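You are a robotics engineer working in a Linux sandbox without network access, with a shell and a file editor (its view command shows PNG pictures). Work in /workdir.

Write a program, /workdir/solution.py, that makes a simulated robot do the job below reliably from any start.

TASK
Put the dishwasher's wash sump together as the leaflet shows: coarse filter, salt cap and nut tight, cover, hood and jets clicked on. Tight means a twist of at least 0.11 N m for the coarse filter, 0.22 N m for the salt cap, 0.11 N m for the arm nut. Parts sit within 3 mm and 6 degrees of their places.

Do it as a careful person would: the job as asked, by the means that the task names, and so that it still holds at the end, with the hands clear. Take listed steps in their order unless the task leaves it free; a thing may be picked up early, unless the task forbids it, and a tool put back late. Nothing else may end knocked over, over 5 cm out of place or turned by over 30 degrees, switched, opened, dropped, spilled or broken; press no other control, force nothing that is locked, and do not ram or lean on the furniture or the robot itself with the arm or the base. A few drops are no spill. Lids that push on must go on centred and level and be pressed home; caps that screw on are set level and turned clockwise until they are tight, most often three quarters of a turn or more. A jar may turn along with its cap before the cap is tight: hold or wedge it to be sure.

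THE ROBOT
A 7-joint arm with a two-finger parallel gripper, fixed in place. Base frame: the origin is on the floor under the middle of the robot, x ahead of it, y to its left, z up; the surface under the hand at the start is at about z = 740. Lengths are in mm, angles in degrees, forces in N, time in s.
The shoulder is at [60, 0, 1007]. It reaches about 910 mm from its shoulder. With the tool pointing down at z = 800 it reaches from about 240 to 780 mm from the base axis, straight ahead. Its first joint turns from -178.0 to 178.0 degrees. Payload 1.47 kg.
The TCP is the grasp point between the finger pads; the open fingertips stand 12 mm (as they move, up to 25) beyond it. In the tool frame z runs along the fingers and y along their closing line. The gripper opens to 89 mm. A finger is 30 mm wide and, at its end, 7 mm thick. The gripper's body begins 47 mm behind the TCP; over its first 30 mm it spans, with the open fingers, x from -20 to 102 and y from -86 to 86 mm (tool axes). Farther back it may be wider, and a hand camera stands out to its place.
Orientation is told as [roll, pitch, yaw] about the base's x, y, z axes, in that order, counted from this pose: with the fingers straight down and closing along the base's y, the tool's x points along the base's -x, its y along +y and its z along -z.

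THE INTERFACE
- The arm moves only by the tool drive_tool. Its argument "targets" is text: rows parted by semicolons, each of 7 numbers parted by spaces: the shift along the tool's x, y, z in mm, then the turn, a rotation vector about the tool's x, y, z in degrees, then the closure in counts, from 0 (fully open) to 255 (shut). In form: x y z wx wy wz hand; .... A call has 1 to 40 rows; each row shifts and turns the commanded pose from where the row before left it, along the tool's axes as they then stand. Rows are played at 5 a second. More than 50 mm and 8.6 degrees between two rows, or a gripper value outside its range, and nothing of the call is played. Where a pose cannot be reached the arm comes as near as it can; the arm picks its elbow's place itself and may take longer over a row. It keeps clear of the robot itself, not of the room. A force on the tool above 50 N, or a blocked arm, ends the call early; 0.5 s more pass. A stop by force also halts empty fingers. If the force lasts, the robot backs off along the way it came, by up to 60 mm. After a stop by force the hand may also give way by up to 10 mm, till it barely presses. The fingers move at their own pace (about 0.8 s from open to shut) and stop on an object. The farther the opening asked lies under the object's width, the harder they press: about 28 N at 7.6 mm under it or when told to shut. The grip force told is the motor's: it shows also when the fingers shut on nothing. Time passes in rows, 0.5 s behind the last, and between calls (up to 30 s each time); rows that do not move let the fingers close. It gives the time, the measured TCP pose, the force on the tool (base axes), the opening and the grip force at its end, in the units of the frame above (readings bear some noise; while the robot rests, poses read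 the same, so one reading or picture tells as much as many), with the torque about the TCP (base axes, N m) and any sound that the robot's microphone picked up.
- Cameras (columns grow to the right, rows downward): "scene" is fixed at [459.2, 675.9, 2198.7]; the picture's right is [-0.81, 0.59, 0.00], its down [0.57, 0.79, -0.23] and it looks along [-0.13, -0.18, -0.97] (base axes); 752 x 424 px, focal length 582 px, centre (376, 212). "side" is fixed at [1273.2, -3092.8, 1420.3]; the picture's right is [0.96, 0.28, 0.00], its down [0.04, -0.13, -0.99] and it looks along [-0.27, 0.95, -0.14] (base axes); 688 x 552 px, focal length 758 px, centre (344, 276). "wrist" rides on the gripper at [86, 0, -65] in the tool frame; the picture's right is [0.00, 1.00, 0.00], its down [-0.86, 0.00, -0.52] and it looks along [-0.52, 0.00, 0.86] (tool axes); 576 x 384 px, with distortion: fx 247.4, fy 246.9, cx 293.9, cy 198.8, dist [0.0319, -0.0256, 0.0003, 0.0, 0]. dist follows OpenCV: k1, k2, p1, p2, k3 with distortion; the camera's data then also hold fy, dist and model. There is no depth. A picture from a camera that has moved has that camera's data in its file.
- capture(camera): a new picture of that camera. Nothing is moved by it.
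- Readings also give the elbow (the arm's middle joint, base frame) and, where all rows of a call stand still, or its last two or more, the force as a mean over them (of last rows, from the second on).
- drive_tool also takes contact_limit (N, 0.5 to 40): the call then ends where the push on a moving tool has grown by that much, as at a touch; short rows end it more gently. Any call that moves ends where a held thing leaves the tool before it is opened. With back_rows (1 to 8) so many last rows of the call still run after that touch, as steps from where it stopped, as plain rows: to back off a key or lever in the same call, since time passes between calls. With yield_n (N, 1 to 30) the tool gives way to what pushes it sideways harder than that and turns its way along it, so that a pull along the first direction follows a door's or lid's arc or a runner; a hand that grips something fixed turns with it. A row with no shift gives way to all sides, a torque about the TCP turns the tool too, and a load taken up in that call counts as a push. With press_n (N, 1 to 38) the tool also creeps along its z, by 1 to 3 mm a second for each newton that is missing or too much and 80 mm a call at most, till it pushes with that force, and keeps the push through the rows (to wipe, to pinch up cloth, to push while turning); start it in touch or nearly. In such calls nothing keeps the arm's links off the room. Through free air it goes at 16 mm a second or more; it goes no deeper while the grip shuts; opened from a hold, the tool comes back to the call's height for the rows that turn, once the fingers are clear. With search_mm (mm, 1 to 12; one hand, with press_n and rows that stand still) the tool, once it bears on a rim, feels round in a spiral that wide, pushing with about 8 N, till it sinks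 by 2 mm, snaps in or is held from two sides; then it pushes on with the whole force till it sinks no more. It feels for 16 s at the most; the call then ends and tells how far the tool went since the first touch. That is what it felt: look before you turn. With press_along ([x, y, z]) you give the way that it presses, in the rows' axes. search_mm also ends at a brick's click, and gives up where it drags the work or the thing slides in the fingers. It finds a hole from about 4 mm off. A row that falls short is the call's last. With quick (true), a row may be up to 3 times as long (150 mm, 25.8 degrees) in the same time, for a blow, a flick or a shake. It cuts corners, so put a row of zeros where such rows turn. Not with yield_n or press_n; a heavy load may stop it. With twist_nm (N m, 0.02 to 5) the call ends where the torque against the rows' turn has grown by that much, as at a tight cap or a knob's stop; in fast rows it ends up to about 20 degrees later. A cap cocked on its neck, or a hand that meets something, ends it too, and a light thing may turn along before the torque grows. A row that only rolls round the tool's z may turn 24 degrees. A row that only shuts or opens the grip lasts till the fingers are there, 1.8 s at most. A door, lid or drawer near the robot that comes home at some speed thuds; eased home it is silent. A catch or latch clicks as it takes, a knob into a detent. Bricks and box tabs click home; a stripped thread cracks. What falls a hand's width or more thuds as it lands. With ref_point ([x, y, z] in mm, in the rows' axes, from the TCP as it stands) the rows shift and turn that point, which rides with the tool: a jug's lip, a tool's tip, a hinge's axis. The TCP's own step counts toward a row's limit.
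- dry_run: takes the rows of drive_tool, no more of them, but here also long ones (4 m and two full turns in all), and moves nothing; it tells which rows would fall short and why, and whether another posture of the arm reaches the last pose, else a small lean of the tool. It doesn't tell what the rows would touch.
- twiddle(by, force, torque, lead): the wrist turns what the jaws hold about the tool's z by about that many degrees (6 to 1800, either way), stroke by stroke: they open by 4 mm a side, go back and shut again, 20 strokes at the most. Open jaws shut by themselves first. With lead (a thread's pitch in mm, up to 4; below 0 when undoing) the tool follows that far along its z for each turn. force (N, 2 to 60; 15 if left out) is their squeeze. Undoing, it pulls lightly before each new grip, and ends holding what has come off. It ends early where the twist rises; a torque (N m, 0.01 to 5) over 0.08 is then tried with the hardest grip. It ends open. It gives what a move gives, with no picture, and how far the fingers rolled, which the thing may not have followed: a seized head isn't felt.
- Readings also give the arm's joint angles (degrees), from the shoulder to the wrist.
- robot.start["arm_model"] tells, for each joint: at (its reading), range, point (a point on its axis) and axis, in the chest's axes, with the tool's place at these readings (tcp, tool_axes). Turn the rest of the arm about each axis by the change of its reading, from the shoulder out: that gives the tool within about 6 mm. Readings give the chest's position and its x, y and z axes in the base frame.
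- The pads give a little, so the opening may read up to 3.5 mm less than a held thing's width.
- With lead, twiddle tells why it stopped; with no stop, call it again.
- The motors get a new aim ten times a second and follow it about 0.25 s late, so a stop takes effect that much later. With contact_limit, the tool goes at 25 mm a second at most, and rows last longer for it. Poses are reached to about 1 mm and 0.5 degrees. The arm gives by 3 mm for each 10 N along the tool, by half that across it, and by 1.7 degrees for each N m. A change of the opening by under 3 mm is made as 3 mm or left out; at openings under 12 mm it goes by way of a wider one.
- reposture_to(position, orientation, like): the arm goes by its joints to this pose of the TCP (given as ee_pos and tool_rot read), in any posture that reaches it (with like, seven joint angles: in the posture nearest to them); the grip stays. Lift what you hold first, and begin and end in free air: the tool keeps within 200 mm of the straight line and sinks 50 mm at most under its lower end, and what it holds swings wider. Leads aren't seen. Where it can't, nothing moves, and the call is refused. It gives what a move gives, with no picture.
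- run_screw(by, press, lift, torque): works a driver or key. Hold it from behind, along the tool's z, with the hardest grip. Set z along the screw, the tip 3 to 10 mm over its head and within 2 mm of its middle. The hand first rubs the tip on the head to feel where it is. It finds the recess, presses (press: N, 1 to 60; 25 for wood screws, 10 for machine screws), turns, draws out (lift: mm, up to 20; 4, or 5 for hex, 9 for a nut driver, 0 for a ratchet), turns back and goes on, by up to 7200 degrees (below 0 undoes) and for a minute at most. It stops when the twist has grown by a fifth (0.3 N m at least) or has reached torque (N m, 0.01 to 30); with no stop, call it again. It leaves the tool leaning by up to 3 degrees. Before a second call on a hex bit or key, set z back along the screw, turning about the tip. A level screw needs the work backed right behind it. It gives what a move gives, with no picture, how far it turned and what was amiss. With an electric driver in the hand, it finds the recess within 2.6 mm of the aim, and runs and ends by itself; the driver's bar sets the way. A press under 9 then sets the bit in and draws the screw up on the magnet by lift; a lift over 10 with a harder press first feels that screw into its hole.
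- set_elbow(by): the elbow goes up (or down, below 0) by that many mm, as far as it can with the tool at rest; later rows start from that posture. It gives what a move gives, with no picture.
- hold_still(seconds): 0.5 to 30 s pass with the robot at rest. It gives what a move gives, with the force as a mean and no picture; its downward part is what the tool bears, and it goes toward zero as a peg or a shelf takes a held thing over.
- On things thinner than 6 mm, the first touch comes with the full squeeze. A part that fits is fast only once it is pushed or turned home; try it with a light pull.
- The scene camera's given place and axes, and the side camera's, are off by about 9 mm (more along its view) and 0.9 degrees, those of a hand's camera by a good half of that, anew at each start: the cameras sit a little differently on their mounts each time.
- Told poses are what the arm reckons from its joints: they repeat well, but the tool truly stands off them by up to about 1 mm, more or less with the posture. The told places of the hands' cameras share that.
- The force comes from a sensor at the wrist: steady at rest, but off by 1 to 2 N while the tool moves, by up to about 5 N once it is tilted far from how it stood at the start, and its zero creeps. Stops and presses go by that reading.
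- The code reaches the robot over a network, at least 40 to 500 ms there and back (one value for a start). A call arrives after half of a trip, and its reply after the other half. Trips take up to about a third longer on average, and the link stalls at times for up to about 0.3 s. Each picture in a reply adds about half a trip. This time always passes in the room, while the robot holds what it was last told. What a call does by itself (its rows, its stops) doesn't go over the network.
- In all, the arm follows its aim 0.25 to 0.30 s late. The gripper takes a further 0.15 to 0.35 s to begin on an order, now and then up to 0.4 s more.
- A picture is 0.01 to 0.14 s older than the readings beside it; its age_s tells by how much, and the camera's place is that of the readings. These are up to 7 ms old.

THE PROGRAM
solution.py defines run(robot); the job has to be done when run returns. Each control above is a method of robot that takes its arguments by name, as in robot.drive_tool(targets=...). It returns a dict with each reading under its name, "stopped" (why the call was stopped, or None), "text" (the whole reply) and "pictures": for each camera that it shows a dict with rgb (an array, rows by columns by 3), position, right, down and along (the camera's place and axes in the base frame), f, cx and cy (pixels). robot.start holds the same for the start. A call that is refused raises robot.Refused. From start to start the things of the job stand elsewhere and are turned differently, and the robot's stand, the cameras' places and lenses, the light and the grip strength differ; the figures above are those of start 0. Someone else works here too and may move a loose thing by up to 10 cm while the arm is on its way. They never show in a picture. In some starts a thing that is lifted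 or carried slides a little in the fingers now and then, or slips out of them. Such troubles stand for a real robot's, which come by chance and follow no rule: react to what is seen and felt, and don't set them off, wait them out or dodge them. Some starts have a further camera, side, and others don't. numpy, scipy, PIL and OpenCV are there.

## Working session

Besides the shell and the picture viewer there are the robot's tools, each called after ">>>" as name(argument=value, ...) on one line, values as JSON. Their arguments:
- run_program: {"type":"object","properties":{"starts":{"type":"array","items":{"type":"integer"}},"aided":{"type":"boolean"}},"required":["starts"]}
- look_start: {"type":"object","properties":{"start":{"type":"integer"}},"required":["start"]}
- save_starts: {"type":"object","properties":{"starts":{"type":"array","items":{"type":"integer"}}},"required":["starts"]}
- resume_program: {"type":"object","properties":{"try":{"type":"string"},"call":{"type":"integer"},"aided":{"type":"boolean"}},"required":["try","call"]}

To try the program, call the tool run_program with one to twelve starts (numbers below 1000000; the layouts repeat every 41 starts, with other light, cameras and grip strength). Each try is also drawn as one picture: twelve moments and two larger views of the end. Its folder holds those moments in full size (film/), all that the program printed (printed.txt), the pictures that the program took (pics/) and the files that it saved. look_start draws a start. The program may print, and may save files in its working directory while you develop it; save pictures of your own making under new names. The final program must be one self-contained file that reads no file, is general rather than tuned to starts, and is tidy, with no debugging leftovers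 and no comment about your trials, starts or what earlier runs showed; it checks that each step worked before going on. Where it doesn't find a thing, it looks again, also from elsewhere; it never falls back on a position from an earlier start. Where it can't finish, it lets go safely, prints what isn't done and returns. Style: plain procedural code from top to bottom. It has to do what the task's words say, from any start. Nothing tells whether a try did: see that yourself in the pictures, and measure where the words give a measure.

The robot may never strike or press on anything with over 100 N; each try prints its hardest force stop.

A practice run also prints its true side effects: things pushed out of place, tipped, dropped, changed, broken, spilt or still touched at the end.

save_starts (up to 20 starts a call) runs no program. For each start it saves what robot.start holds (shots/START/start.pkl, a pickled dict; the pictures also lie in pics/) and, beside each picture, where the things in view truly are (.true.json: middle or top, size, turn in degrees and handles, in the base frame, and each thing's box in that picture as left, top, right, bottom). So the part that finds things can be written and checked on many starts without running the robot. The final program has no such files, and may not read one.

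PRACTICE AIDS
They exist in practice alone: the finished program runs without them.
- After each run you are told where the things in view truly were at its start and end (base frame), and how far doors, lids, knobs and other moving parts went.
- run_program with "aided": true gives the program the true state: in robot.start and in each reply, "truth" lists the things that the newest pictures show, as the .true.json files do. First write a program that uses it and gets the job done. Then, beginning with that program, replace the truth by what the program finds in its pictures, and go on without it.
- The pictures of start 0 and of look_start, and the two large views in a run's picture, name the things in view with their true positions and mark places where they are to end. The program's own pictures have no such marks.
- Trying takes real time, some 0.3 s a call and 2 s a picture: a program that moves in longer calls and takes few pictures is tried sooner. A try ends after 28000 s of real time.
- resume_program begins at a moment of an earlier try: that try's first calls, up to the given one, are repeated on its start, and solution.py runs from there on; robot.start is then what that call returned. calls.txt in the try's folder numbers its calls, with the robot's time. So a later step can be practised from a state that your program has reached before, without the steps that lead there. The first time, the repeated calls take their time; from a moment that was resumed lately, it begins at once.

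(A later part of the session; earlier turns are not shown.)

>>> run_program(starts=[0,1,2,4,5,7,8,9,10,11,12,13], aided=true)

```text
start 0: the program ran to its end; ended at 1061 s after 638 calls; force stops 0; side effects: none; picture: runs/026_start0/film.png
truly, at the start (base frame, mm): fine filter middle [147.0, 696.0, 763.0], turned -27.0 degrees; filter plate middle [34.0, 564.0, 749.0], turned 130.0 degrees; pump impeller middle [377.0, 557.0, 757.0], turned 38.0 degrees; pump seal middle [518.0, 267.0, 751.0], turned -51.0 degrees; check valve middle [414.0, 356.0, 756.0], turned -11.0 degrees; salt seal middle [452.0, 213.0, 751.0], turned -51.0 degrees; bearing ring middle [394.0, 166.0, 751.0], turned -51.0 degrees; spray arm middle [228.0, 336.0, 752.0], turned -44.0 degrees; coarse filter middle [239.0, 670.0, 764.0], turned -100.0 degrees; pump cover middle [163.0, 588.0, 753.0], turned -156.0 degrees; valve hood middle [366.0, 311.0, 754.0], turned -21.0 degrees; salt cap middle [507.0, 415.0, 750.0], turned -49.0 degrees; arm nut middle [478.0, 338.0, 749.0], turned -85.0 degrees; spray jet middle [232.0, 419.0, 748.0], turned -170.0 degrees; spray jet middle [231.0, 265.0, 748.0], turned -151.0 degrees; spray jet middle [489.0, 161.0, 748.0], turned -172.0 degrees
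truly, at the end (base frame, mm): fine filter middle [275.0, 507.0, 775.0], turned 69.0 degrees; filter plate middle [276.0, 507.0, 788.0], turned 108.0 degrees; pump seal middle [301.0, 418.0, 764.0], turned 28.0 degrees; spray arm middle [350.0, 480.0, 840.0], turned -45.0 degrees; coarse filter middle [275.0, 507.0, 786.0], turned -95.0 degrees; pump cover middle [301.0, 419.0, 779.0], turned 166.0 degrees; valve hood middle [339.0, 375.0, 775.0], turned -31.0 degrees; salt cap middle [394.0, 442.0, 780.0], turned -28.0 degrees; arm nut middle [349.0, 481.0, 856.0], turned 59.0 degrees; spray jet middle [232.0, 419.0, 748.0], turned -170.0 degrees; spray jet middle [441.0, 390.0, 852.0], turned 177.0 degrees; spray jet middle [298.0, 531.0, 852.0], turned 3.0 degrees; ring rest middle [456.0, 217.0, 744.0], turned -51.0 degrees; sump leaflet middle [494.0, 684.0, 873.0], turned -46.0 degrees; prong tip middle [506.0, 127.0, 749.0], turned -45.0 degrees
[689] LOST the fingers missed the arm nut0.0
[957] LOST the fingers met something at the spray jet7.905622238517253
[993] LOST the fingers met something at the spray jet8.205622238517208
[1031] LOST the fingers met something at the spray jet7.905622238517253
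[1058] FAILED gave up

start 1: the program ran to its end; ended at 945 s after 590 calls; force stops 0; side effects: none; picture: runs/026_start1/film.png
truly, at the start (base frame, mm): fine filter middle [293.0, 705.0, 763.0], turned 156.0 degrees; filter plate middle [155.0, 549.0, 749.0], turned 87.0 degrees; pump impeller middle [334.0, 641.0, 757.0], turned -24.0 degrees; pump seal middle [577.0, 339.0, 751.0], turned -44.0 degrees; check valve middle [526.0, 119.0, 756.0], turned 81.0 degrees; salt seal middle [518.0, 278.0, 751.0], turned -44.0 degrees; bearing ring middle [466.0, 224.0, 751.0], turned -44.0 degrees; spray arm middle [334.0, 343.0, 752.0], turned -41.0 degrees; coarse filter middle [430.0, 597.0, 764.0], turned 24.0 degrees; pump cover middle [238.0, 652.0, 753.0], turned 52.0 degrees; valve hood middle [702.0, 355.0, 754.0], turned 69.0 degrees; salt cap middle [524.0, 513.0, 750.0], turned 124.0 degrees; arm nut middle [683.0, 252.0, 749.0], turned -104.0 degrees; spray jet middle [627.0, 260.0, 748.0], turned 141.0 degrees; spray jet middle [443.0, 168.0, 748.0], turned -161.0 degrees; ring rest middle [522.0, 281.0, 744.0], turned -44.0 degrees
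truly, at the end (base frame, mm): fine filter middle [381.0, 472.0, 775.0], turned -104.0 degrees; filter plate middle [382.0, 472.0, 788.0], turned 57.0 degrees; pump impeller middle [407.0, 383.0, 769.0], turned -56.0 degrees; pump seal middle [408.0, 384.0, 764.0], turned -22.0 degrees; check valve middle [444.0, 340.0, 768.0], turned -98.0 degrees; salt seal middle [500.0, 407.0, 768.0], turned 40.0 degrees; spray arm middle [456.0, 445.0, 840.0], turned -46.0 degrees; coarse filter middle [381.0, 472.0, 786.0], turned 37.0 degrees; pump cover middle [407.0, 383.0, 779.0], turned 7.0 degrees; valve hood middle [445.0, 340.0, 775.0], turned -25.0 degrees; salt cap middle [500.0, 407.0, 780.0], turned 158.0 degrees; arm nut middle [455.0, 445.0, 856.0], turned -36.0 degrees; spray jet middle [545.0, 354.0, 852.0], turned 101.0 degrees; spray jet middle [405.0, 497.0, 852.0], turned 50.0 degrees; spray jet middle [366.0, 537.0, 852.0], turned 30.0 degrees; ring rest middle [521.0, 281.0, 744.0], turned -44.0 degrees

start 2: the program ran to its end; ended at 1018 s after 576 calls; force stops 0; side effects: none; picture: runs/026_start2/film.png
truly, at the start (base frame, mm): fine filter middle [158.0, 590.0, 763.0], turned 118.0 degrees; filter plate middle [32.0, 567.0, 749.0], turned 31.0 degrees; pump seal middle [548.0, 368.0, 751.0], turned -41.0 degrees; check valve middle [391.0, 141.0, 756.0], turned 152.0 degrees; salt seal middle [492.0, 304.0, 751.0], turned -41.0 degrees; bearing ring middle [442.0, 248.0, 751.0], turned -41.0 degrees; spray arm middle [224.0, 369.0, 752.0], turned -44.0 degrees; coarse filter middle [226.0, 762.0, 764.0], turned -98.0 degrees; pump cover middle [278.0, 674.0, 753.0], turned -176.0 degrees; valve hood middle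 [392.0, 323.0, 754.0], turned -61.0 degrees; salt cap middle [645.0, 380.0, 750.0], turned 117.0 degrees; arm nut middle [436.0, 168.0, 749.0], turned -8.0 degrees; spray jet middle [353.0, 221.0, 748.0], turned -35.0 degrees; spray jet middle [194.0, 330.0, 748.0], turned 112.0 degrees; spray jet middle [470.0, 214.0, 748.0], turned 46.0 degrees; sump leaflet middle [515.0, 660.0, 873.0], turned -48.0 degrees
truly, at the end (base frame, mm): fine filter middle [275.0, 507.0, 775.0], turned -142.0 degrees; filter plate middle [275.0, 508.0, 788.0], turned 9.0 degrees; pump seal middle [302.0, 419.0, 764.0], turned -85.0 degrees; spray arm middle [349.0, 480.0, 840.0], turned -47.0 degrees; coarse filter middle [275.0, 507.0, 786.0], turned -156.0 degrees; pump cover middle [301.0, 419.0, 779.0], turned 152.0 degrees; valve hood middle [339.0, 375.0, 775.0], turned -127.0 degrees; salt cap middle [394.0, 442.0, 780.0], turned 146.0 degrees; arm nut middle [349.0, 481.0, 856.0], turned 67.0 degrees; spray jet middle [300.0, 533.0, 852.0], turned 153.0 degrees; spray jet middle [262.0, 574.0, 852.0], turned 109.0 degrees; spray jet middle [436.0, 386.0, 852.0], turned 49.0 degrees; ring rest middle [494.0, 308.0, 744.0], turned -41.0 degrees; sump leaflet middle [515.0, 660.0, 873.0], turned -48.0 degrees; prong tip middle [506.0, 127.0, 749.0], turned -45.0 degrees

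start 4: the program ran to its end; ended at 1011 s after 573 calls; force stops 0; side effects: none; picture: runs/026_start4/film.png
truly, at the start (base frame, mm): fine filter middle [302.0, 571.0, 763.0], turned 173.0 degrees; filter plate middle [22.0, 519.0, 749.0], turned -121.0 degrees; pump impeller middle [161.0, 493.0, 757.0], turned 169.0 degrees; pump seal middle [570.0, 305.0, 751.0], turned -33.0 degrees; check valve middle [453.0, 62.0, 756.0], turned 71.0 degrees; bearing ring middle [482.0, 171.0, 751.0], turned -33.0 degrees; spray arm middle [170.0, 316.0, 752.0], turned -50.0 degrees; coarse filter middle [355.0, 493.0, 764.0], turned -76.0 degrees; pump cover middle [139.0, 601.0, 753.0], turned -67.0 degrees; valve hood middle [378.0, 218.0, 754.0], turned -113.0 degrees; salt cap middle [316.0, 158.0, 750.0], turned -28.0 degrees; arm nut middle [646.0, 263.0, 749.0], turned -130.0 degrees; spray jet middle [420.0, 292.0, 748.0], turned -7.0 degrees; spray jet middle [406.0, 145.0, 748.0], turned -98.0 degrees; sump leaflet middle [479.0, 618.0, 873.0], turned -47.0 degrees
truly, at the end (base frame, mm): filter plate middle [276.0, 436.0, 788.0], turned -165.0 degrees; pump impeller middle [302.0, 348.0, 769.0], turned 119.0 degrees; pump seal middle [301.0, 347.0, 764.0], turned -3.0 degrees; salt seal middle [394.0, 371.0, 768.0], turned -94.0 degrees; spray arm middle [350.0, 410.0, 840.0], turned -44.0 degrees; coarse filter middle [275.0, 436.0, 786.0], turned -114.0 degrees; pump cover middle [301.0, 348.0, 779.0], turned -120.0 degrees; valve hood middle [339.0, 305.0, 775.0], turned -130.0 degrees; salt cap middle [394.0, 371.0, 780.0], turned 164.0 degrees; arm nut middle [349.0, 410.0, 856.0], turned -24.0 degrees; spray jet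 middle [298.0, 460.0, 852.0], turned -163.0 degrees; spray jet middle [258.0, 499.0, 852.0], turned -74.0 degrees; spray jet middle [441.0, 320.0, 852.0], turned -95.0 degrees; ring rest middle [526.0, 237.0, 744.0], turned -33.0 degrees; sump leaflet middle [479.0, 618.0, 873.0], turned -47.0 degrees; prong tip middle [506.0, 57.0, 749.0], turned -45.0 degrees

start 5: the program ran to its end; ended at 1072 s after 630 calls; force stops 0; side effects: none; picture: runs/026_start5/film.png
truly, at the start (base frame, mm): fine filter middle [246.0, 666.0, 763.0], turned 109.0 degrees; filter plate middle [96.0, 497.0, 749.0], turned 40.0 degrees; pump seal middle [588.0, 270.0, 751.0], turned -57.0 degrees; check valve middle [555.0, 406.0, 756.0], turned -4.0 degrees; salt seal middle [516.0, 224.0, 751.0], turned -57.0 degrees; bearing ring middle [453.0, 183.0, 751.0], turned -57.0 degrees; spray arm middle [289.0, 296.0, 752.0], turned -45.0 degrees; coarse filter middle [444.0, 490.0, 764.0], turned -36.0 degrees; pump cover middle [357.0, 590.0, 753.0], turned 66.0 degrees; valve hood middle [752.0, 308.0, 754.0], turned -72.0 degrees; salt cap middle [582.0, 138.0, 750.0], turned -49.0 degrees; arm nut middle [631.0, 322.0, 749.0], turned -92.0 degrees; spray jet middle [433.0, 248.0, 748.0], turned -155.0 degrees; spray jet middle [674.0, 259.0, 748.0], turned -143.0 degrees; ring rest middle [520.0, 227.0, 744.0], turned -57.0 degrees; plate hoop middle [656.0, 62.0, 798.0], turned 45.0 degrees
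truly, at the end (base frame, mm): fine filter middle [346.0, 437.0, 775.0], turned -154.0 degrees; filter plate middle [345.0, 437.0, 788.0], turned 9.0 degrees; pump seal middle [371.0, 347.0, 764.0], turned -68.0 degrees; salt seal middle [464.0, 371.0, 768.0], turned -169.0 degrees; spray arm middle [420.0, 410.0, 840.0], turned -47.0 degrees; coarse filter middle [346.0, 436.0, 786.0], turned 10.0 degrees; pump cover middle [372.0, 348.0, 779.0], turned 32.0 degrees; valve hood middle [409.0, 305.0, 775.0], turned 57.0 degrees; salt cap middle [465.0, 371.0, 780.0], turned 176.0 degrees; arm nut middle [420.0, 410.0, 856.0], turned 0.0 degrees; spray jet middle [332.0, 503.0, 852.0], turned 37.0 degrees; spray jet middle [508.0, 317.0, 852.0], turned -176.0 degrees; spray jet middle [371.0, 462.0, 852.0], turned 46.0 degrees; ring rest middle [519.0, 226.0, 744.0], turned -57.0 degrees; sump leaflet middle [608.0, 615.0, 873.0], turned -41.0 degrees; prong tip middle [577.0, 57.0, 749.0], turned -45.0 degrees

start 7: the program ran to its end; ended at 1005 s after 560 calls; force stops 0; side effects: none; picture: runs/026_start7/film.png
truly, at the start (base frame, mm): fine filter middle [290.0, 622.0, 763.0], turned 17.0 degrees; filter plate middle [97.0, 475.0, 749.0], turned 62.0 degrees; pump impeller middle [198.0, 638.0, 757.0], turned -97.0 degrees; pump seal middle [639.0, 292.0, 751.0], turned -45.0 degrees; check valve middle [694.0, 256.0, 756.0], turned 163.0 degrees; salt seal middle [578.0, 232.0, 751.0], turned -45.0 degrees; bearing ring middle [525.0, 179.0, 751.0], turned -45.0 degrees; spray arm middle [268.0, 301.0, 752.0], turned -43.0 degrees; coarse filter middle [358.0, 570.0, 764.0], turned 49.0 degrees; pump cover middle [236.0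, 532.0, 753.0], turned -137.0 degrees; valve hood middle [709.0, 332.0, 754.0], turned 108.0 degrees; salt cap middle [544.0, 311.0, 750.0], turned 91.0 degrees; arm nut middle [562.0, 143.0, 749.0], turned 12.0 degrees; spray jet middle [463.0, 161.0, 748.0], turned 46.0 degrees; spray jet middle [457.0, 265.0, 748.0], turned 132.0 degrees; spray jet middle [424.0, 143.0, 748.0], turned -151.0 degrees
truly, at the end (base frame, mm): fine filter middle [346.0, 436.0, 775.0], turned 113.0 degrees; filter plate middle [97.0, 475.0, 749.0], turned 62.0 degrees; pump impeller middle [198.0, 638.0, 757.0], turned -97.0 degrees; salt seal middle [464.0, 371.0, 768.0], turned -120.0 degrees; spray arm middle [420.0, 410.0, 840.0], turned -44.0 degrees; coarse filter middle [346.0, 436.0, 786.0], turned 50.0 degrees; pump cover middle [372.0, 348.0, 779.0], turned -179.0 degrees; valve hood middle [409.0, 305.0, 775.0], turned 143.0 degrees; salt cap middle [465.0, 371.0, 780.0], turned 110.0 degrees; arm nut middle [420.0, 410.0, 856.0], turned 82.0 degrees; spray jet middle [368.0, 460.0, 852.0], turned -150.0 degrees; spray jet middle [513.0, 322.0, 852.0], turned 22.0 degrees; spray jet middle [327.0, 499.0, 852.0], turned -117.0 degrees; ring rest middle [582.0, 235.0, 744.0], turned -45.0 degrees; sump leaflet middle [564.0, 569.0, 873.0], turned -46.0 degrees; prong tip middle [577.0, 57.0, 749.0], turned -45.0 degrees
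[171] FAILED the arm fell short of its pose[64.3, 14.3, 21.6, 126.2, -7.5, 41.5, -105.5]
[285] FAILED the arm fell short of its pose[67.7, 44.5, 14.1, 71.7, -9.1, 65.8, 104.2]

start 8: the program ran to its end; ended at 1007 s after 629 calls; force stops 0; side effects: none; picture: runs/026_start8/film.png
truly, at the start (base frame, mm): fine filter middle [421.0, 445.0, 763.0], turned -81.0 degrees; filter plate middle [72.0, 507.0, 749.0], turned -37.0 degrees; pump impeller middle [327.0, 589.0, 757.0], turned -126.0 degrees; pump seal middle [586.0, 292.0, 751.0], turned -55.0 degrees; salt seal middle [517.0, 243.0, 751.0], turned -55.0 degrees; bearing ring middle [455.0, 200.0, 751.0], turned -55.0 degrees; spray arm middle [215.0, 314.0, 752.0], turned -42.0 degrees; coarse filter middle [218.0, 613.0, 764.0], turned 10.0 degrees; pump cover middle [112.0, 605.0, 753.0], turned -138.0 degrees; valve hood middle [390.0, 126.0, 754.0], turned 168.0 degrees; salt cap middle [679.0, 344.0, 750.0], turned 15.0 degrees; arm nut middle [385.0, 205.0, 749.0], turned 90.0 degrees; spray jet middle [320.0, 133.0, 748.0], turned -173.0 degrees; spray jet middle [574.0, 217.0, 748.0], turned 131.0 degrees; spray jet middle [457.0, 269.0, 748.0], turned 37.0 degrees; ring rest middle [521.0, 246.0, 744.0], turned -55.0 degrees
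truly, at the end (base frame, mm): fine filter middle [275.0, 437.0, 775.0], turned 50.0 degrees; filter plate middle [275.0, 437.0, 788.0], turned -66.0 degrees; salt seal middle [394.0, 371.0, 768.0], turned 29.0 degrees; spray arm middle [350.0, 410.0, 840.0], turned -46.0 degrees; coarse filter middle [275.0, 436.0, 786.0], turned 8.0 degrees; pump cover middle [301.0, 348.0, 779.0], turned 166.0 degrees; valve hood middle [339.0, 305.0, 775.0], turned 162.0 degrees; salt cap middle [394.0, 371.0, 780.0], turned 40.0 degrees; arm nut middle [349.0, 410.0, 856.0], turned -11.0 degrees; spray jet middle [299.0, 461.0, 852.0], turned 24.0 degrees; spray jet middle [439.0, 318.0, 852.0], turned 132.0 degrees; spray jet middle [260.0, 501.0, 852.0], turned 99.0 degrees; ring rest middle [519.0, 245.0, 744.0], turned -55.0 degrees; sump leaflet middle [535.0, 619.0, 873.0], turned -38.0 degrees; prong tip middle [506.0, 57.0, 749.0], turned -45.0 degrees
[688] LOST the fingers missed the arm nut0.0

start 9: the program ran to its end; ended at 981 s after 613 calls; force stops 0; side effects: none; picture: runs/026_start9/film.png
truly, at the start (base frame, mm): fine filter middle [153.0, 734.0, 763.0], turned 26.0 degrees; filter plate middle [133.0, 572.0, 749.0], turned -22.0 degrees; pump impeller middle [214.0, 689.0, 757.0], turned -121.0 degrees; pump seal middle [568.0, 344.0, 751.0], turned -51.0 degrees; check valve middle [425.0, 317.0, 756.0], turned 165.0 degrees; salt seal middle [502.0, 290.0, 751.0], turned -51.0 degrees; bearing ring middle [444.0, 243.0, 751.0], turned -51.0 degrees; spray arm middle [257.0, 339.0, 752.0], turned -50.0 degrees; coarse filter middle [279.0, 639.0, 764.0], turned 99.0 degrees; pump cover middle [46.0, 647.0, 753.0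], turned 122.0 degrees; valve hood middle [678.0, 444.0, 754.0], turned 38.0 degrees; salt cap middle [494.0, 444.0, 750.0], turned -133.0 degrees; arm nut middle [394.0, 194.0, 749.0], turned -38.0 degrees; spray jet middle [468.0, 170.0, 748.0], turned -138.0 degrees; spray jet middle [228.0, 279.0, 748.0], turned -158.0 degrees; spray jet middle [381.0, 328.0, 748.0], turned -178.0 degrees
truly, at the end (base frame, mm): fine filter middle [275.0, 508.0, 775.0], turned 122.0 degrees; filter plate middle [275.0, 507.0, 788.0], turned -35.0 degrees; pump seal middle [301.0, 418.0, 764.0], turned -12.0 degrees; salt seal middle [394.0, 442.0, 768.0], turned 34.0 degrees; spray arm middle [350.0, 481.0, 840.0], turned 136.0 degrees; coarse filter middle [275.0, 507.0, 786.0], turned 109.0 degrees; pump cover middle [301.0, 419.0, 779.0], turned 71.0 degrees; valve hood middle [339.0, 375.0, 775.0], turned -127.0 degrees; salt cap middle [394.0, 442.0, 780.0], turned -114.0 degrees; arm nut middle [349.0, 481.0, 856.0], turned -145.0 degrees; spray jet middle [257.0, 569.0, 852.0], turned -96.0 degrees; spray jet middle [442.0, 392.0, 852.0], turned 170.0 degrees; spray jet middle [297.0, 528.0, 852.0], turned 1.0 degrees; ring rest middle [505.0, 293.0, 744.0], turned -51.0 degrees; sump leaflet middle [528.0, 685.0, 873.0], turned -52.0 degrees; prong tip middle [506.0, 127.0, 749.0], turned -45.0 degrees
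[240] LOST the check valve is not where it was
[930] FAILED a jet does not click on

start 10: the program ran to its end; ended at 1049 s after 586 calls; force stops 0; side effects: none; picture: runs/026_start10/film.png
truly, at the start (base frame, mm): fine filter middle [311.0, 670.0, 763.0], turned 37.0 degrees; filter plate middle [128.0, 529.0, 749.0], turned -46.0 degrees; pump impeller middle [68.0, 592.0, 757.0], turned 63.0 degrees; pump seal middle [575.0, 359.0, 751.0], turned -31.0 degrees; check valve middle [547.0, 445.0, 756.0], turned 147.0 degrees; salt seal middle [530.0, 286.0, 751.0], turned -31.0 degrees; bearing ring middle [491.0, 222.0, 751.0], turned -31.0 degrees; spray arm middle [297.0, 383.0, 752.0], turned -50.0 degrees; coarse filter middle [227.0, 630.0, 764.0], turned -167.0 degrees; pump cover middle [169.0, 694.0, 753.0], turned -57.0 degrees; valve hood middle [777.0, 423.0, 754.0], turned 66.0 degrees; salt cap middle [610.0, 256.0, 750.0], turned -134.0 degrees; arm nut middle [555.0, 183.0, 749.0], turned -88.0 degrees; spray jet middle [471.0, 142.0, 748.0], turned 38.0 degrees; spray jet middle [428.0, 201.0, 748.0], turned -103.0 degrees; spray jet middle [384.0, 224.0, 748.0], turned -78.0 degrees
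truly, at the end (base frame, mm): fine filter middle [346.0, 507.0, 775.0], turned 133.0 degrees; filter plate middle [346.0, 508.0, 788.0], turned -68.0 degrees; pump impeller middle [372.0, 418.0, 769.0], turned 9.0 degrees; pump seal middle [372.0, 418.0, 764.0], turned -11.0 degrees; salt seal middle [464.0, 442.0, 768.0], turned -132.0 degrees; spray arm middle [420.0, 480.0, 840.0], turned -44.0 degrees; coarse filter middle [346.0, 507.0, 786.0], turned -170.0 degrees; pump cover middle [218.0, 614.0, 753.0], turned -60.0 degrees; valve hood middle [409.0, 375.0, 775.0], turned -64.0 degrees; salt cap middle [465.0, 442.0, 780.0], turned 42.0 degrees; arm nut middle [420.0, 481.0, 856.0], turned -27.0 degrees; spray jet middle [329.0, 570.0, 852.0], turned 77.0 degrees; spray jet middle [512.0, 391.0, 852.0], turned -117.0 degrees; spray jet middle [369.0, 531.0, 852.0], turned 114.0 degrees; ring rest middle [532.0, 290.0, 744.0], turned -31.0 degrees; sump leaflet middle [620.0, 652.0, 873.0], turned -43.0 degrees
[474] LOST the fingers missed the pump cover0.0
[481] FAILED the arm fell short of its pose[79.7, 64.9, 6.7, 22.0, -5.7, 93.2, 111.0]

start 11: the program ran to its end; ended at 1008 s after 652 calls; force stops 0; side effects: none; picture: runs/026_start11/film.png
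truly, at the start (base frame, mm): fine filter middle [247.0, 706.0, 763.0], turned 79.0 degrees; filter plate middle [27.0, 524.0, 749.0], turned 85.0 degrees; pump impeller middle [126.0, 383.0, 757.0], turned -146.0 degrees; pump seal middle [649.0, 417.0, 751.0], turned -58.0 degrees; check valve middle [505.0, 257.0, 756.0], turned 49.0 degrees; salt seal middle [577.0, 373.0, 751.0], turned -58.0 degrees; bearing ring middle [513.0, 333.0, 751.0], turned -58.0 degrees; spray arm middle [230.0, 374.0, 752.0], turned -40.0 degrees; coarse filter middle [208.0, 630.0, 764.0], turned 129.0 degrees; pump cover middle [122.0, 650.0, 753.0], turned -49.0 degrees; valve hood middle [325.0, 664.0, 754.0], turned -86.0 degrees; salt cap middle [396.0, 206.0, 750.0], turned -41.0 degrees; arm nut middle [574.0, 262.0, 749.0], turned -6.0 degrees; spray jet middle [465.0, 179.0, 748.0], turned -158.0 degrees; spray jet middle [443.0, 297.0, 748.0], turned 58.0 degrees; spray jet middle [391.0, 528.0, 748.0], turned -57.0 degrees
truly, at the end (base frame, mm): fine filter middle [275.0, 507.0, 775.0], turned -54.0 degrees; filter plate middle [276.0, 507.0, 788.0], turned 62.0 degrees; pump impeller middle [301.0, 418.0, 769.0], turned 179.0 degrees; pump seal middle [301.0, 418.0, 764.0], turned -54.0 degrees; salt seal middle [394.0, 441.0, 768.0], turned 37.0 degrees; spray arm middle [350.0, 481.0, 840.0], turned -45.0 degrees; coarse filter middle [275.0, 507.0, 786.0], turned 134.0 degrees; pump cover middle [301.0, 419.0, 779.0], turned -93.0 degrees; valve hood middle [339.0, 375.0, 775.0], turned -120.0 degrees; salt cap middle [394.0, 442.0, 780.0], turned -7.0 degrees; arm nut middle [349.0, 481.0, 856.0], turned 48.0 degrees; spray jet middle [440.0, 390.0,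 852.0], turned -157.0 degrees; spray jet middle [299.0, 532.0, 852.0], turned -167.0 degrees; spray jet middle [259.0, 571.0, 852.0], turned -148.0 degrees; ring rest middle [580.0, 375.0, 744.0], turned -58.0 degrees; sump leaflet middle [476.0, 734.0, 873.0], turned -50.0 degrees
[125] LOST the fine filter slipped out of the fingers
[293] LOST the check valve is not where it was

start 12: the program ran to its end; ended at 1176 s after 735 calls; force stops 0; side effects: none; picture: runs/026_start12/film.png
truly, at the start (base frame, mm): fine filter middle [209.0, 592.0, 763.0], turned 48.0 degrees; filter plate middle [129.0, 520.0, 749.0], turned -53.0 degrees; pump impeller middle [123.0, 650.0, 757.0], turned -168.0 degrees; pump seal middle [618.0, 330.0, 751.0], turned -63.0 degrees; check valve middle [470.0, 323.0, 756.0], turned 40.0 degrees; salt seal middle [542.0, 291.0, 751.0], turned -63.0 degrees; bearing ring middle [475.0, 257.0, 751.0], turned -63.0 degrees; spray arm middle [248.0, 324.0, 752.0], turned -38.0 degrees; coarse filter middle [344.0, 603.0, 764.0], turned 80.0 degrees; pump cover middle [270.0, 667.0, 753.0], turned 73.0 degrees; valve hood middle [457.0, 184.0, 754.0], turned 129.0 degrees; salt cap middle [546.0, 434.0, 750.0], turned -120.0 degrees; arm nut middle [470.0, 94.0, 749.0], turned 71.0 degrees; spray jet middle [409.0, 143.0, 748.0], turned 101.0 degrees; spray jet middle [626.0, 229.0, 748.0], turned 84.0 degrees; spray jet middle [665.0, 387.0, 748.0], turned -128.0 degrees
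truly, at the end (base frame, mm): fine filter middle [310.0, 472.0, 775.0], turned 152.0 degrees; filter plate middle [311.0, 472.0, 788.0], turned -76.0 degrees; pump seal middle [337.0, 383.0, 764.0], turned -73.0 degrees; salt seal middle [429.0, 406.0, 768.0], turned 24.0 degrees; spray arm middle [385.0, 445.0, 840.0], turned -47.0 degrees; coarse filter middle [310.0, 472.0, 786.0], turned 84.0 degrees; pump cover middle [337.0, 383.0, 779.0], turned 31.0 degrees; valve hood middle [374.0, 340.0, 775.0], turned -93.0 degrees; salt cap middle [429.0, 407.0, 780.0], turned -99.0 degrees; arm nut middle [385.0, 445.0, 856.0], turned -24.0 degrees; spray jet middle [298.0, 539.0, 852.0], turned 142.0 degrees; spray jet middle [336.0, 498.0, 852.0], turned -93.0 degrees; spray jet middle [472.0, 351.0, 852.0], turned -2.0 degrees; ring rest middle [548.0, 295.0, 744.0], turned -63.0 degrees; sump leaflet middle [557.0, 651.0, 873.0], turned -46.0 degrees; prong tip middle [542.0, 92.0, 749.0], turned -45.0 degrees
[314] LOST the fingers met something at the pump seal3.2214981542744
[527] LOST the fingers met something at the salt seal3.621498154274377
[1005] LOST the spray jet is not where it was

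start 13: the program ran to its end; ended at 931 s after 573 calls; force stops 0; side effects: none; picture: runs/026_start13/film.png
truly, at the start (base frame, mm): fine filter middle [307.0, 568.0, 763.0], turned -105.0 degrees; filter plate middle [69.0, 533.0, 749.0], turned -30.0 degrees; pump impeller middle [406.0, 275.0, 757.0], turned -139.0 degrees; pump seal middle [558.0, 268.0, 751.0], turned -41.0 degrees; check valve middle [571.0, 369.0, 756.0], turned -132.0 degrees; spray arm middle [218.0, 296.0, 752.0], turned -45.0 degrees; coarse filter middle [306.0, 744.0, 764.0], turned -43.0 degrees; pump cover middle [166.0, 636.0, 753.0], turned 52.0 degrees; valve hood middle [618.0, 230.0, 754.0], turned -145.0 degrees; salt cap middle [477.0, 311.0, 750.0], turned -48.0 degrees; arm nut middle [361.0, 169.0, 749.0], turned -8.0 degrees; spray jet middle [244.0, 201.0, 748.0], turned -158.0 degrees; spray jet middle [375.0, 90.0, 748.0], turned -54.0 degrees
truly, at the end (base frame, mm): filter plate middle [276.0, 436.0, 788.0], turned -60.0 degrees; pump impeller middle [301.0, 348.0, 769.0], turned -142.0 degrees; pump seal middle [301.0, 348.0, 764.0], turned 33.0 degrees; spray arm middle [349.0, 410.0, 840.0], turned -45.0 degrees; coarse filter middle [275.0, 436.0, 786.0], turned 52.0 degrees; pump cover middle [301.0, 348.0, 779.0], turned 2.0 degrees; valve hood middle [339.0, 305.0, 775.0], turned 19.0 degrees; salt cap middle [394.0, 371.0, 780.0], turned -50.0 degrees; arm nut middle [349.0, 410.0, 856.0], turned 66.0 degrees; spray jet middle [340.0, 176.0, 748.0], turned -144.0 degrees; spray jet middle [299.0, 461.0, 852.0], turned 144.0 degrees; spray jet middle [440.0, 319.0, 852.0], turned -167.0 degrees; ring rest middle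 [505.0, 208.0, 744.0], turned -41.0 degrees; sump leaflet middle [559.0, 585.0, 873.0], turned -51.0 degrees; prong tip middle [506.0, 57.0, 749.0], turned -45.0 degrees
[911] LOST the fingers missed the spray jet0.0
[924] FAILED the arm fell short of its pose[99.6, -115.7, -64.9, 181.0, -89.3, 96.0, 48.6]
```

```bash
cd /workdir; grep -a "SITS.*seal\|seal down\|comb" runs/026_*/notes.txt | sed 's/runs.026_//; s/.notes.txt//' | awk '{printf "%s", $0; if ($0 ~ /SITS/) printf "\n"; else printf " "}' | sed 's/start[0-9]*:\[[0-9]*\] SITS//; s/score//' | cut -c1-170; echo; grep -a -c "seal off" runs/026_*/notes.txt | tr '\n' ' '; grep -a "ELBOW\|REFUSED\|NARROW\|SEARCH" runs/026_*/notes.txt | sed 's/runs.026_//; s/.notes.txt//' | cut -c1-90
```

```text
start0:[345] seal down to 7.046316038585999 [ 0.14 -0.03 -7.  ]  pump seal rise -1.5  0.71 0.75 [-0.1 -1.3  1.8] tilt 1.3 TRUE[-0.6 -1.5  0.2] t0
start0:[460] seal down to 5.220663725706075 [ 0.67  0.27 -5.52]  salt seal rise 12.5  0.59 0.69 [-1.8 -0.  10.4] tilt 0.3 TRUE[-1.1 -0.9 11.2] t19
start0:[476] comb 2.955997238517284 start0:[486] comb 10.555997238517307  salt seal rise 10.0  0.46 0.47 [-0.7  0.6  7.9] tilt 1.5 TRUE[-1.1 -0.9 11.2] t22
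start1:[353] seal down to 9.791328885765282 [-0.07  0.25 -9.54]  pump seal rise 1.5  0.69 0.74 [0.4 1.1 2. ] tilt 0.7 TRUE[1.7 0.6 0.2] t0
start1:[485] seal down to 2.17303791884315 [ 0.66  0.57 -2.07]  salt seal rise 13.0  0.65 0.68 [-0.7 -0.5 15. ] tilt 1.4 TRUE[ 1.1 -0.8 11.2] t16
start1:[500] comb -1.0 start1:[513] comb -1.0  salt seal rise 2.5  0.51 0.54 [-1.4  0.1  0.1] tilt 3.6 TRUE[1.1 0.2 0.2] t0
start10:[363] seal down to -0.7844363402086145 [ 0.02 -0.38  0.74]  pump seal rise 1.0  0.72 0.79 [ 1.  -1.5  1.8] tilt 1.1 TRUE[ 0.4 -0.5  0.2] t0
start10:[523] seal down to 6.324920124172266 [-0.52 -0.65 -6.03]  salt seal rise -3.0  0.68 0.66 [ 0.8 -1.1 -4.5] tilt 1.1 TRUE[-0.1  0.   0.2] t0
start10:[548] comb -1.0 start10:[558] comb -1.0  salt seal rise 2.5  0.58 0.60 [-0.1  0.2  1.7] tilt 3.1 TRUE[-0.1  0.   0.2] t0
start11:[401] seal down to -0.1341438857574957 [-0.1  -0.3   0.41]  pump seal rise 1.5  0.73 0.79 [ 0.5 -1.5  1.5] tilt 0.8 TRUE[ 0.1 -1.   0.2] t0
start11:[533] seal down to 6.324757235100449 [ 0.39 -0.5  -6.21]  salt seal rise 9.0  0.70 0.72 [-1.4  0.5  8.1] tilt 1.5 TRUE[ 0.5 -0.3 11.2] t17
start11:[546] comb 12.559818314590643 start11:[557] comb 15.659818314590552  salt seal rise 9.0  0.58 0.58 [ 0.2 -0.3  9.5] tilt 4.2 TRUE[ 0.5 -0.3 11.2] t16
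start12:[393] seal down to -0.7251952913123176 [ 1.16 -0.27 -0.15]  pump seal rise -3.0  0.63 0.66 [-0.3  0.8 -5.5] tilt 0.7 TRUE[0.3 0.6 0.2] t0
start12:[413] comb -1.0 start12:[430] comb -1.0  pump seal rise 2.0  0.67 0.70 [-1.7  0.   3.2] tilt 1.9 TRUE[0.3 0.6 0.2] t0
start12:[592] seal down to 0.8233255207417898 [-0.21 -1.13  0.44]  salt seal rise 1.5  0.64 0.67 [ 1.3 -0.2  1.5] tilt 0.8 TRUE[-0.4  0.8  0.2] t0
start13:[361] seal down to 2.5508128244151322 [ 0.6  -0.92 -1.35]  pump seal rise 3.0  0.78 0.79 [ 0.7 -0.6  1.7] tilt 0.7 TRUE[-0.   0.5  0.2] t0
start13:[375] comb -1.0 start13:[393] comb -1.0  pump seal rise 1.0  0.63 0.67 [-1.3 -0.7  1.7] tilt 1.5 TRUE[-0.   0.5  0.2] t0
start13:[508] seal down to 1.8882871373696872 [ 0.23  0.09 -0.9 ]  salt seal rise 1.5  0.68 0.69 [ 0.9 -0.   0.9] tilt 1.6 TRUE[0.4 0.2 0.2] t0
start2:[383] seal down to 7.569891002545617 [-0.12  0.55 -7.59]  pump seal rise -0.5  0.70 0.75 [ 1.6 -0.3  1.9] tilt 1.2 TRUE[ 2.1 -0.8  0.2] t0
start2:[504] seal down to 5.664225672520232 [ 1.46  0.04 -5.32]  salt seal rise 10.5  0.52 0.59 [-1.5 -0.1 10.4] tilt 0.6 TRUE[-0.4 -1.4 12.2] t23
start2:[519] comb -1.0 start2:[531] comb 14.655331632659  salt seal rise 12.0  0.40 0.42 [-0.4  0.3 10.9] tilt 1.8 TRUE[-0.4 -1.4 12.2] t26
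start4:[383] seal down to 3.0858287385833165 [-0.02 -0.02 -2.55]  pump seal rise 0.5  0.73 0.76 [ 0.4 -1.2  1.5] tilt 0.5 TRUE[-0.  -1.   0.2] t0
start4:[505] seal down to 3.618849692723373 [-0.   -0.24 -3.21]  salt seal rise -1.0  0.67 0.66 [-0.2 -1.4 -3.1] tilt 1.7 TRUE[ 0.4 -0.5  0.2] t0
start5:[344] seal down to -1.4425609788830087 [ 0.21 -0.29  0.78]  pump seal rise -3.0  0.70 0.75 [-0.1 -1.5 -1.7] tilt 1.4 TRUE[-0.  -1.4  0.2] t0
start5:[355] comb -1.0 start5:[376] comb -1.0  pump seal rise 2.5  0.57 0.59 [ 0.  -0.5  2.4] tilt 1.2 TRUE[-0.  -2.4  0.2] t0
start5:[520] seal down to 0.9724579310352084 [-0.4  -0.24 -1.03]  salt seal rise 11.5  0.66 0.70 [-0.1 -0.9  7.7] tilt 2.6 TRUE[ 0.4 -1.9  0.2] t0
start5:[540] comb -1.0 start5:[550] comb -1.0  salt seal rise 1.5  0.53 0.54 [-1.3  0.   0.5] tilt 3.5 TRUE[ 0.4 -1.9  0.2] t0
start7:[324] seal down to 6.6832295956748595 [ 0.3  -0.26 -6.87]  pump seal rise -0.5  0.73 0.79 [1.  0.6 2.8] tilt 0.8 TRUE[ 0.4 -0.7  0.2] t0
start7:[478] seal down to 3.129204327464393 [-0.32 -0.44 -3.14]  salt seal rise 7.0  0.63 0.69 [-0.5 -1.1  2.6] tilt 1.0 TRUE[ 0.8 -0.8  0.2] t0
start7:[500] comb -1.0 start7:[512] comb -1.0  salt seal rise 2.0  0.56 0.57 [-0.5  0.2  0.9] tilt 4.9 TRUE[-0.2 -0.8  0.2] t0
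start8:[374] seal down to -0.039887603018812 [ 0.75  0.48 -0.64]  pump seal rise 1.0  0.75 0.78 [ 1.1 -0.9  1.2] tilt 1.0 TRUE[ 1.1 -0.5  0.2] t0
start8:[487] seal down to 3.203621919154969 [-0.13  0.   -3.6 ]  salt seal rise 3.0  0.70 0.68 [0.2 0.2 1.1] tilt 1.5 TRUE[ 0.5 -0.7  0.2] t0
start8:[500] comb -1.0 start8:[513] comb -1.0  salt seal rise 5.5  0.58 0.56 [-0.5 -0.4  4.9] tilt 0.5 TRUE[ 0.5 -0.7  0.2] t0
start9:[359] seal down to 1.6223637398182547 [ 0.29  0.06 -0.43]  pump seal rise 3.0  0.70 0.74 [ 0.9 -1.1  2.8] tilt 0.9 TRUE[ 0.4 -0.8  0.2] t0
start9:[372] comb -1.0 start9:[391] comb -1.0  pump seal rise 2.0  0.61 0.65 [-0.9 -1.1  2.2] tilt 1.7 TRUE[ 0.4 -0.8  0.2] t0
start9:[527] seal down to 5.69588546634516 [ 0.14 -0.64 -5.38]  salt seal rise 7.0  0.62 0.64 [0.5 0.4 5.2] tilt 0.5 TRUE[-0.3  1.  11.2] t19
start9:[539] comb 14.256978724373312 start9:[550] comb 15.55697872437338  salt seal rise 9.5  0.61 0.60 [ 0.4 -0.3 10.3] tilt 3.6 TRUE[ 0.7  0.  11.2] t16

runs/026_start0/notes.txt:6 runs/026_start1/notes.txt:7 runs/026_start10/notes.txt:8 runs/026_start11/notes.txt:7 runs/026_start12/notes.txt:8 runs/026_start13/notes.txt:5 runs/026_start2/notes.txt:8 runs/026_start4/notes.txt:3 runs/026_start5/notes.txt:7 runs/026_start7/notes.txt:8 runs/026_start8/notes.txt:8 runs/026_start9/notes.txt:6 start0:[156] SEARCH None [272.7, 509.3, 805.7] [ 4.4 -7.7  9.8]
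start0:[276] SEARCH stopped in row 3: it sank and bears again, or is held from two sides; 
start0:[314] SEARCH stopped in row 3: it sank and bears again, or is held from two sides; 
start0:[371] SEARCH stopped in row 3: it sank and bears again, or is held from two sides; 
start0:[421] SEARCH stopped in row 3: it sank and bears again, or is held from two sides; 
start0:[512] SEARCH stopped in row 3: it sank and bears again, or is held from two sides; 
start0:[643] ELBOW [51.2, -3.5, 12.4, 147.0, 0.8, 36.4, -72.2]
start0:[669] SEARCH stopped in row 3: it sank and bears again, or is held from two sides; 
start1:[178] SEARCH None [380.0, 472.5, 805.2] [ 1.1 -1.7  8.2]
start1:[863] ELBOW [36.4, -1.9, -12.6, 136.7, -0.6, 45.0, -79.5]
start10:[438] SEARCH stopped in row 3: it sank and bears again, or is held from two sides;
start10:[478] NARROW WAY -18.642724113770477
start10:[722] SEARCH stopped in row 3: it sank and bears again, or is held from two sides;
start10:[975] SEARCH stopped in row 3: it sank and bears again, or is held from two sides;
start10:[1004] ELBOW [41.0, -0.3, -22.1, 132.0, 0.1, 48.1, 99.7]
start11:[355] ELBOW [66.3, -1.5, 14.2, 144.8, 0.3, 36.5, 120.0]
start12:[261] SEARCH stopped in row 3: it sank and bears again, or is held from two sides;
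start12:[300] SEARCH stopped in row 3: it sank and bears again, or is held from two sides;
start12:[350] ELBOW [80.6, -2.1, 15.2, 131.2, -40.2, 37.5, 80.8]
start12:[364] ELBOW [161.0, -76.0, -107.8, 71.5, -36.7, 64.6, -73.3]
start12:[382] ELBOW [151.6, -27.0, -107.5, 148.4, 6.5, -2.3, -54.5]
start12:[460] SEARCH stopped in row 3: it sank and bears again, or is held from two sides;
start12:[543] ELBOW [20.9, 5.1, 12.3, 134.8, 26.5, 11.0, -36.6]
start12:[733] SEARCH stopped in row 3: it sank and bears again, or is held from two sides;
start12:[796] SEARCH stopped in row 3: it sank and bears again, or is held from two sides;
start12:[810] ELBOW [30.8, -1.1, -17.9, 136.2, -0.5, 45.1, 100.2]
start12:[845] SEARCH stopped in row 3: it sank and bears again, or is held from two sides;
start12:[1110] SEARCH stopped in row 3: it sank and bears again, or is held from two sides
start12:[1135] ELBOW [46.5, -2.4, -22.9, 131.4, -0.9, 50.8, 110.7]
start13:[35] ELBOW [47.2, -3.1, 12.9, 126.0, 0.9, 56.7, -127.8]
start13:[87] ELBOW [42.8, 2.3, 13.9, 127.2, -11.6, 27.5, 20.7]
start13:[189] SEARCH stopped in row 3: it sank and bears again, or is held from two sides;
start13:[302] ELBOW [65.3, 0.3, -17.7, 138.8, -0.2, 40.9, 112.6]
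start13:[422] ELBOW [60.2, 1.8, -12.5, 139.3, 0.6, 39.0, 111.9]
start13:[886] SEARCH None [295.5, 462.0, 870.0] [ 4.  -4.8  8.2]
start2:[289] SEARCH stopped in row 3: it sank and bears again, or is held from two sides; 
start2:[337] SEARCH stopped in row 3: it sank and bears again, or is held from two sides; 
start2:[566] SEARCH stopped in row 3: it sank and bears again, or is held from two sides; 
start2:[697] ELBOW [51.0, 1.5, 15.2, 141.4, -1.1, 36.9, -68.4]
start2:[948] SEARCH stopped in row 3: it sank and bears again, or is held from two sides; 
start4:[50] ELBOW [47.0, -2.2, 13.7, 125.2, 0.6, 56.7, -127.4]
start4:[110] ELBOW [42.6, 2.3, 14.1, 127.2, -11.3, 27.3, 20.4]
start4:[282] ELBOW [37.2, 0.6, -28.3, 142.4, 0.5, 37.3, -110.2]
start4:[348] SEARCH stopped in row 3: it sank and bears again, or is held from two sides; 
start4:[376] ELBOW [57.3, 2.8, 13.9, 139.9, -47.1, 52.5, 130.1]
start4:[453] ELBOW [68.1, 0.4, -12.8, 135.9, 0.2, 43.7, 134.9]
start4:[963] ELBOW [49.2, -1.7, -14.7, 130.8, -0.2, 50.9, 140.0]
start5:[154] SEARCH None [344.4, 438.2, 805.9] [-4.7 -4.3  6.7]
start5:[196] SEARCH stopped in row 3: it sank and bears again, or is held from two sides; 
start5:[288] SEARCH stopped in row 3: it sank and bears again, or is held from two sides; 
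start5:[432] SEARCH stopped in row 3: it sank and bears again, or is held from two sides; 
start5:[476] SEARCH stopped in row 3: it sank and bears again, or is held from two sides; 
start5:[596] SEARCH None [464.8, 371.5, 801.8] [-0.6 -0.1  6.9]
start5:[761] SEARCH stopped in row 3: it sank and bears again, or is held from two sides; 
start5:[1010] SEARCH stopped in row 3: it sank and bears again, or is held from two sides;
start7:[164] SEARCH None [345.0, 437.2, 805.5] [ 0.7 -1.   7.5]
start7:[276] SEARCH stopped in row 3: it sank and bears again, or is held from two sides; 
start7:[656] SEARCH stopped in row 3: it sank and bears again, or is held from two sides; 
start7:[723] SEARCH stopped in row 3: it sank and bears again, or is held from two sides; 
start8:[45] ELBOW [45.1, -2.1, 15.4, 125.0, 0.5, 56.9, -127.2]
start8:[98] ELBOW [32.6, 2.6, 24.1, 127.0, -12.5, 27.4, 21.5]
start8:[184] SEARCH None [275.7, 436.5, 805.2] [-5.  -0.3  9.5]
start8:[291] ELBOW [32.9, 0.3, 14.8, 138.8, 0.0, 40.9, 112.8]
start8:[306] SEARCH stopped in row 3: it sank and bears again, or is held from two sides; 
start8:[360] ELBOW [58.5, 2.8, 12.8, 139.8, -46.9, 52.4, 130.3]
start8:[398] ELBOW [34.8, 1.8, 12.8, 139.1, -0.5, 39.3, 112.8]
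start8:[450] SEARCH stopped in row 3: it sank and bears again, or is held from two sides; 
start8:[709] ELBOW [39.4, 2.5, 17.3, 127.0, -11.6, 27.6, 20.9]
start9:[330] SEARCH stopped in row 3: it sank and bears again, or is held from two sides; 
start9:[680] SEARCH stopped in row 3: it sank and bears again, or is held from two sides; 
start9:[940] ELBOW [48.5, -0.6, -25.8, 129.5, -0.2, 50.9, 109.9]
```

```bash
cd /workdir; grep -a -B3 -A2 "LOST\|FAILED" runs/026_*/notes.txt | sed 's/runs.026_//; s/.notes.txt//' | grep -av "SITS\|^--" | cut -c1-175
```

```text
start0-[673] pick arm nut [  24. -209.    0.] heading -66 lean 0
start0-[682] sight arm nut 0.66 TRUE[-0.4 -0.8 -0. ] t0
start0:[689] LOST the fingers missed the arm nut0.0
start0-[700] [(array([  59., -261.,    9.]), 0)]
start0-[714] locate [(array([  60., -261.,    0.]), 0.61)]
start0-[944] pick spray jet [-93.  23.   0.] heading -7 lean 0
start0-[952] sight spray jet 0.66 TRUE[-0.  -1.2 -0. ] t0
start0:[957] LOST the fingers met something at the spray jet7.905622238517253
start0-[964] [(array([-94.,  23.,   8.]), 0), (array([  33., -146.,  112.]), 0), (array([ 32.,  55., 112.]), 0)]
start0-[982] locate [(array([-93.,  23.,   0.]), 0.43)]
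start0-[982] pick spray jet [-93.  23.   0.] heading -7 lean 0
start0-[988] sight spray jet 0.66 TRUE[ 0.  -0.8 -0. ] t0
start0:[993] LOST the fingers met something at the spray jet8.205622238517208
start0-[1000] [(array([-94.,  23.,   8.]), 0), (array([  33., -146.,  112.]), 0), (array([ 32.,  55., 112.]), 0)]
start0-[1020] locate [(array([-93.,  23.,   0.]), 0.47)]
start0-[1020] pick spray jet [-93.  23.   0.] heading -7 lean 0
start0-[1025] sight spray jet 0.68 TRUE[-0.1 -1.1 -0. ] t0
start0:[1031] LOST the fingers met something at the spray jet7.905622238517253
start0-[1037] [(array([-94.,  23.,   8.]), 0), (array([  33., -146.,  112.]), 0), (array([ 32.,  55., 112.]), 0)]
start0-[1058] locate [(array([-93.,  23.,   0.]), 0.45)]
start0:[1058] FAILED gave up
start10-[456] pick pump cover [  7. 311.   0.] heading -74 lean 0
start10-[463] sight pump cover 0.8 TRUE[ 0.5  0.6 -0. ] t0
start10:[474] LOST the fingers missed the pump cover0.0
start10-[478] NARROW WAY -18.642724113770477
start10:[481] FAILED the arm fell short of its pose[79.7, 64.9, 6.7, 22.0, -5.7, 93.2, 111.0]
start10-[481] pick salt seal [ -26. -232.    9.] heading -144 lean 35.0
start10-[486] sight salt seal 0.82 TRUE[1.1 0.2 0.2] t0
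start11-[115] sight fine filter 0.75 TRUE[ 0.8 -1.2  0.2] t0
start11-[122] set aside fine filter [-65. 180.   0.]
start11-[125] STOP stopped in row 3: the held thing left the tool; the commanded pose is  0.0 [191.9, 627.2, 855.7] [-0.4, 0.0, -0.4]
start11:[125] LOST the fine filter slipped out of the fingers
start11-[132] [(array([195., 243.,  23.]), 180)]
start11-[152] locate [(array([194., 243.,   0.]), 0.78)]
start11-[287] pick check valve [ -14. -284.    0.] heading 75 lean 0
start11-[293] sight check valve 0.1 TRUE[-25.7 -21.    0.1] t0
start11:[293] LOST the check valve is not where it was
start11-[300] [(array([ -78., -267.,   16.]), 0)]
start11-[317] locate [(array([ -78., -266.,    0.]), 0.64)]
start12-[304] pick pump seal [ 117. -261.    9.] heading -114 lean 35.0
start12-[308] sight pump seal 0.74 TRUE[-0.3  1.   0.2] t0
start12:[314] LOST the fingers met something at the pump seal3.2214981542744
start12-[327] [(array([ 118., -261.,   11.]), 0)]
start12-[350] ELBOW [80.6, -2.1, 15.2, 131.2, -40.2, 37.5, 80.8]
start12-[518] pick salt seal [  36. -235.    9.] heading -114 lean 35.0
start12-[522] sight salt seal 0.74 TRUE[-1.1  1.   0.2] t0
start12:[527] LOST the fingers met something at the salt seal3.621498154274377
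start12-[543] ELBOW [20.9, 5.1, 12.3, 134.8, 26.5, 11.0, -36.6]
start12-[543] [(array([  39., -236.,   11.]), 0)]
start12-[1002] pick spray jet [-162. -247.    0.] heading 88 lean 0
start12-[1005] sight spray jet 0.06 TRUE[26.4 20.1 -0. ] t0
start12:[1005] LOST the spray jet is not where it was
start12-[1012] [(array([-106., -260.,    8.]), 0), (array([  53., -339.,    8.]), 0), (array([ 131., -195.,    8.]), 0)]
start12-[1028] locate [(array([ 130., -195.,    0.]), 0.65), (array([  52., -338.,    0.]), 0.6), (array([-108., -259.,    0.]), 0.57)]
start13-[899] pick spray jet [-189.  -90.    0.] heading -108 lean 0
start13-[902] sight spray jet 0.77 TRUE[0.  1.2 0. ] t0
start13:[911] LOST the fingers missed the spray jet0.0
start13:[924] FAILED the arm fell short of its pose[99.6, -115.7, -64.9, 181.0, -89.3, 96.0, 48.6]
start7-[165] inserted to 11.6 of 12 [ 0.8 -2.   9. ]
start7-[168] pick filter plate [-149.  257.    0.] heading 151 lean 0
start7:[171] FAILED the arm fell short of its pose[64.3, 14.3, 21.6, 126.2, -7.5, 41.5, -105.5]
start7-[171] pick coarse filter [103. 140.   0.] heading 127 lean 0
start7-[173] sight coarse filter 0.67 TRUE[-0.1 -0.6  0.2] t0
start7-[277] inserted to 12.0 of 12 [ 0.3 -0.2  0.6]
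start7-[280] pick impeller [ 38. 302.   0.] heading -67 lean 0
start7:[285] FAILED the arm fell short of its pose[67.7, 44.5, 14.1, 71.7, -9.1, 65.8, 104.2]
start7-[285] pick pump seal [ 105. -254.    9.] heading 12 lean 35.0
start7-[296] sight pump seal 0.81 TRUE[ 0.9 -1.4  0.2] t0
start8-[677] pick arm nut [ -86. -187.    0.] heading 67 lean 0
start8-[681] sight arm nut 0.67 TRUE[ 0.2 -0.9 -0. ] t0
start8:[688] LOST the fingers missed the arm nut0.0
start8-[696] [(array([ -34., -193.,    9.]), 0)]
start8-[709] ELBOW [39.4, 2.5, 17.3, 127.0, -11.6, 27.6, 20.9]
start9-[235] pick check valve [ -29. -186.    0.] heading 86 lean 0
start9-[240] sight check valve 0.3 TRUE[ -4.9 -23.7   0.1] t0
start9:[240] LOST the check valve is not where it was
start9-[248] [(array([ -87., -200.,   16.]), 0)]
start9-[262] locate [(array([ -87., -200.,    0.]), 0.51)]
start9-[903] in hand 0.54 -> 0.50 [-1.8 -0.2  0.9] [-0.  -2.4 -0. ] 15.9 TRUE[ 0.2  0.7 -0.4] t1 TRUE[ 1.  -0.4  0.5] t1
start9-[903] arm yaw 91.8 0.25 TRUE[0.  0.4 0. ] t0 y-89
start9-[911] inserted to 103.0 of 105 [-0.2 -0.3 -0.1]
start9:10.9:1 10.2:2 10.0:4 9.7:6 9.6:7 9.5:8 9.2:10 8.8:12 8.3:14 8.2:15 8.0:17 7.9:18 7.8:19 7.6:22 [930] FAILED a jet does not click on
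start9-[930] pick spray jet [-102. -320.    0.] heading -132 lean 0
start9-[940] ELBOW [48.5, -0.6, -25.8, 129.5, -0.2, 50.9, 109.9]
```

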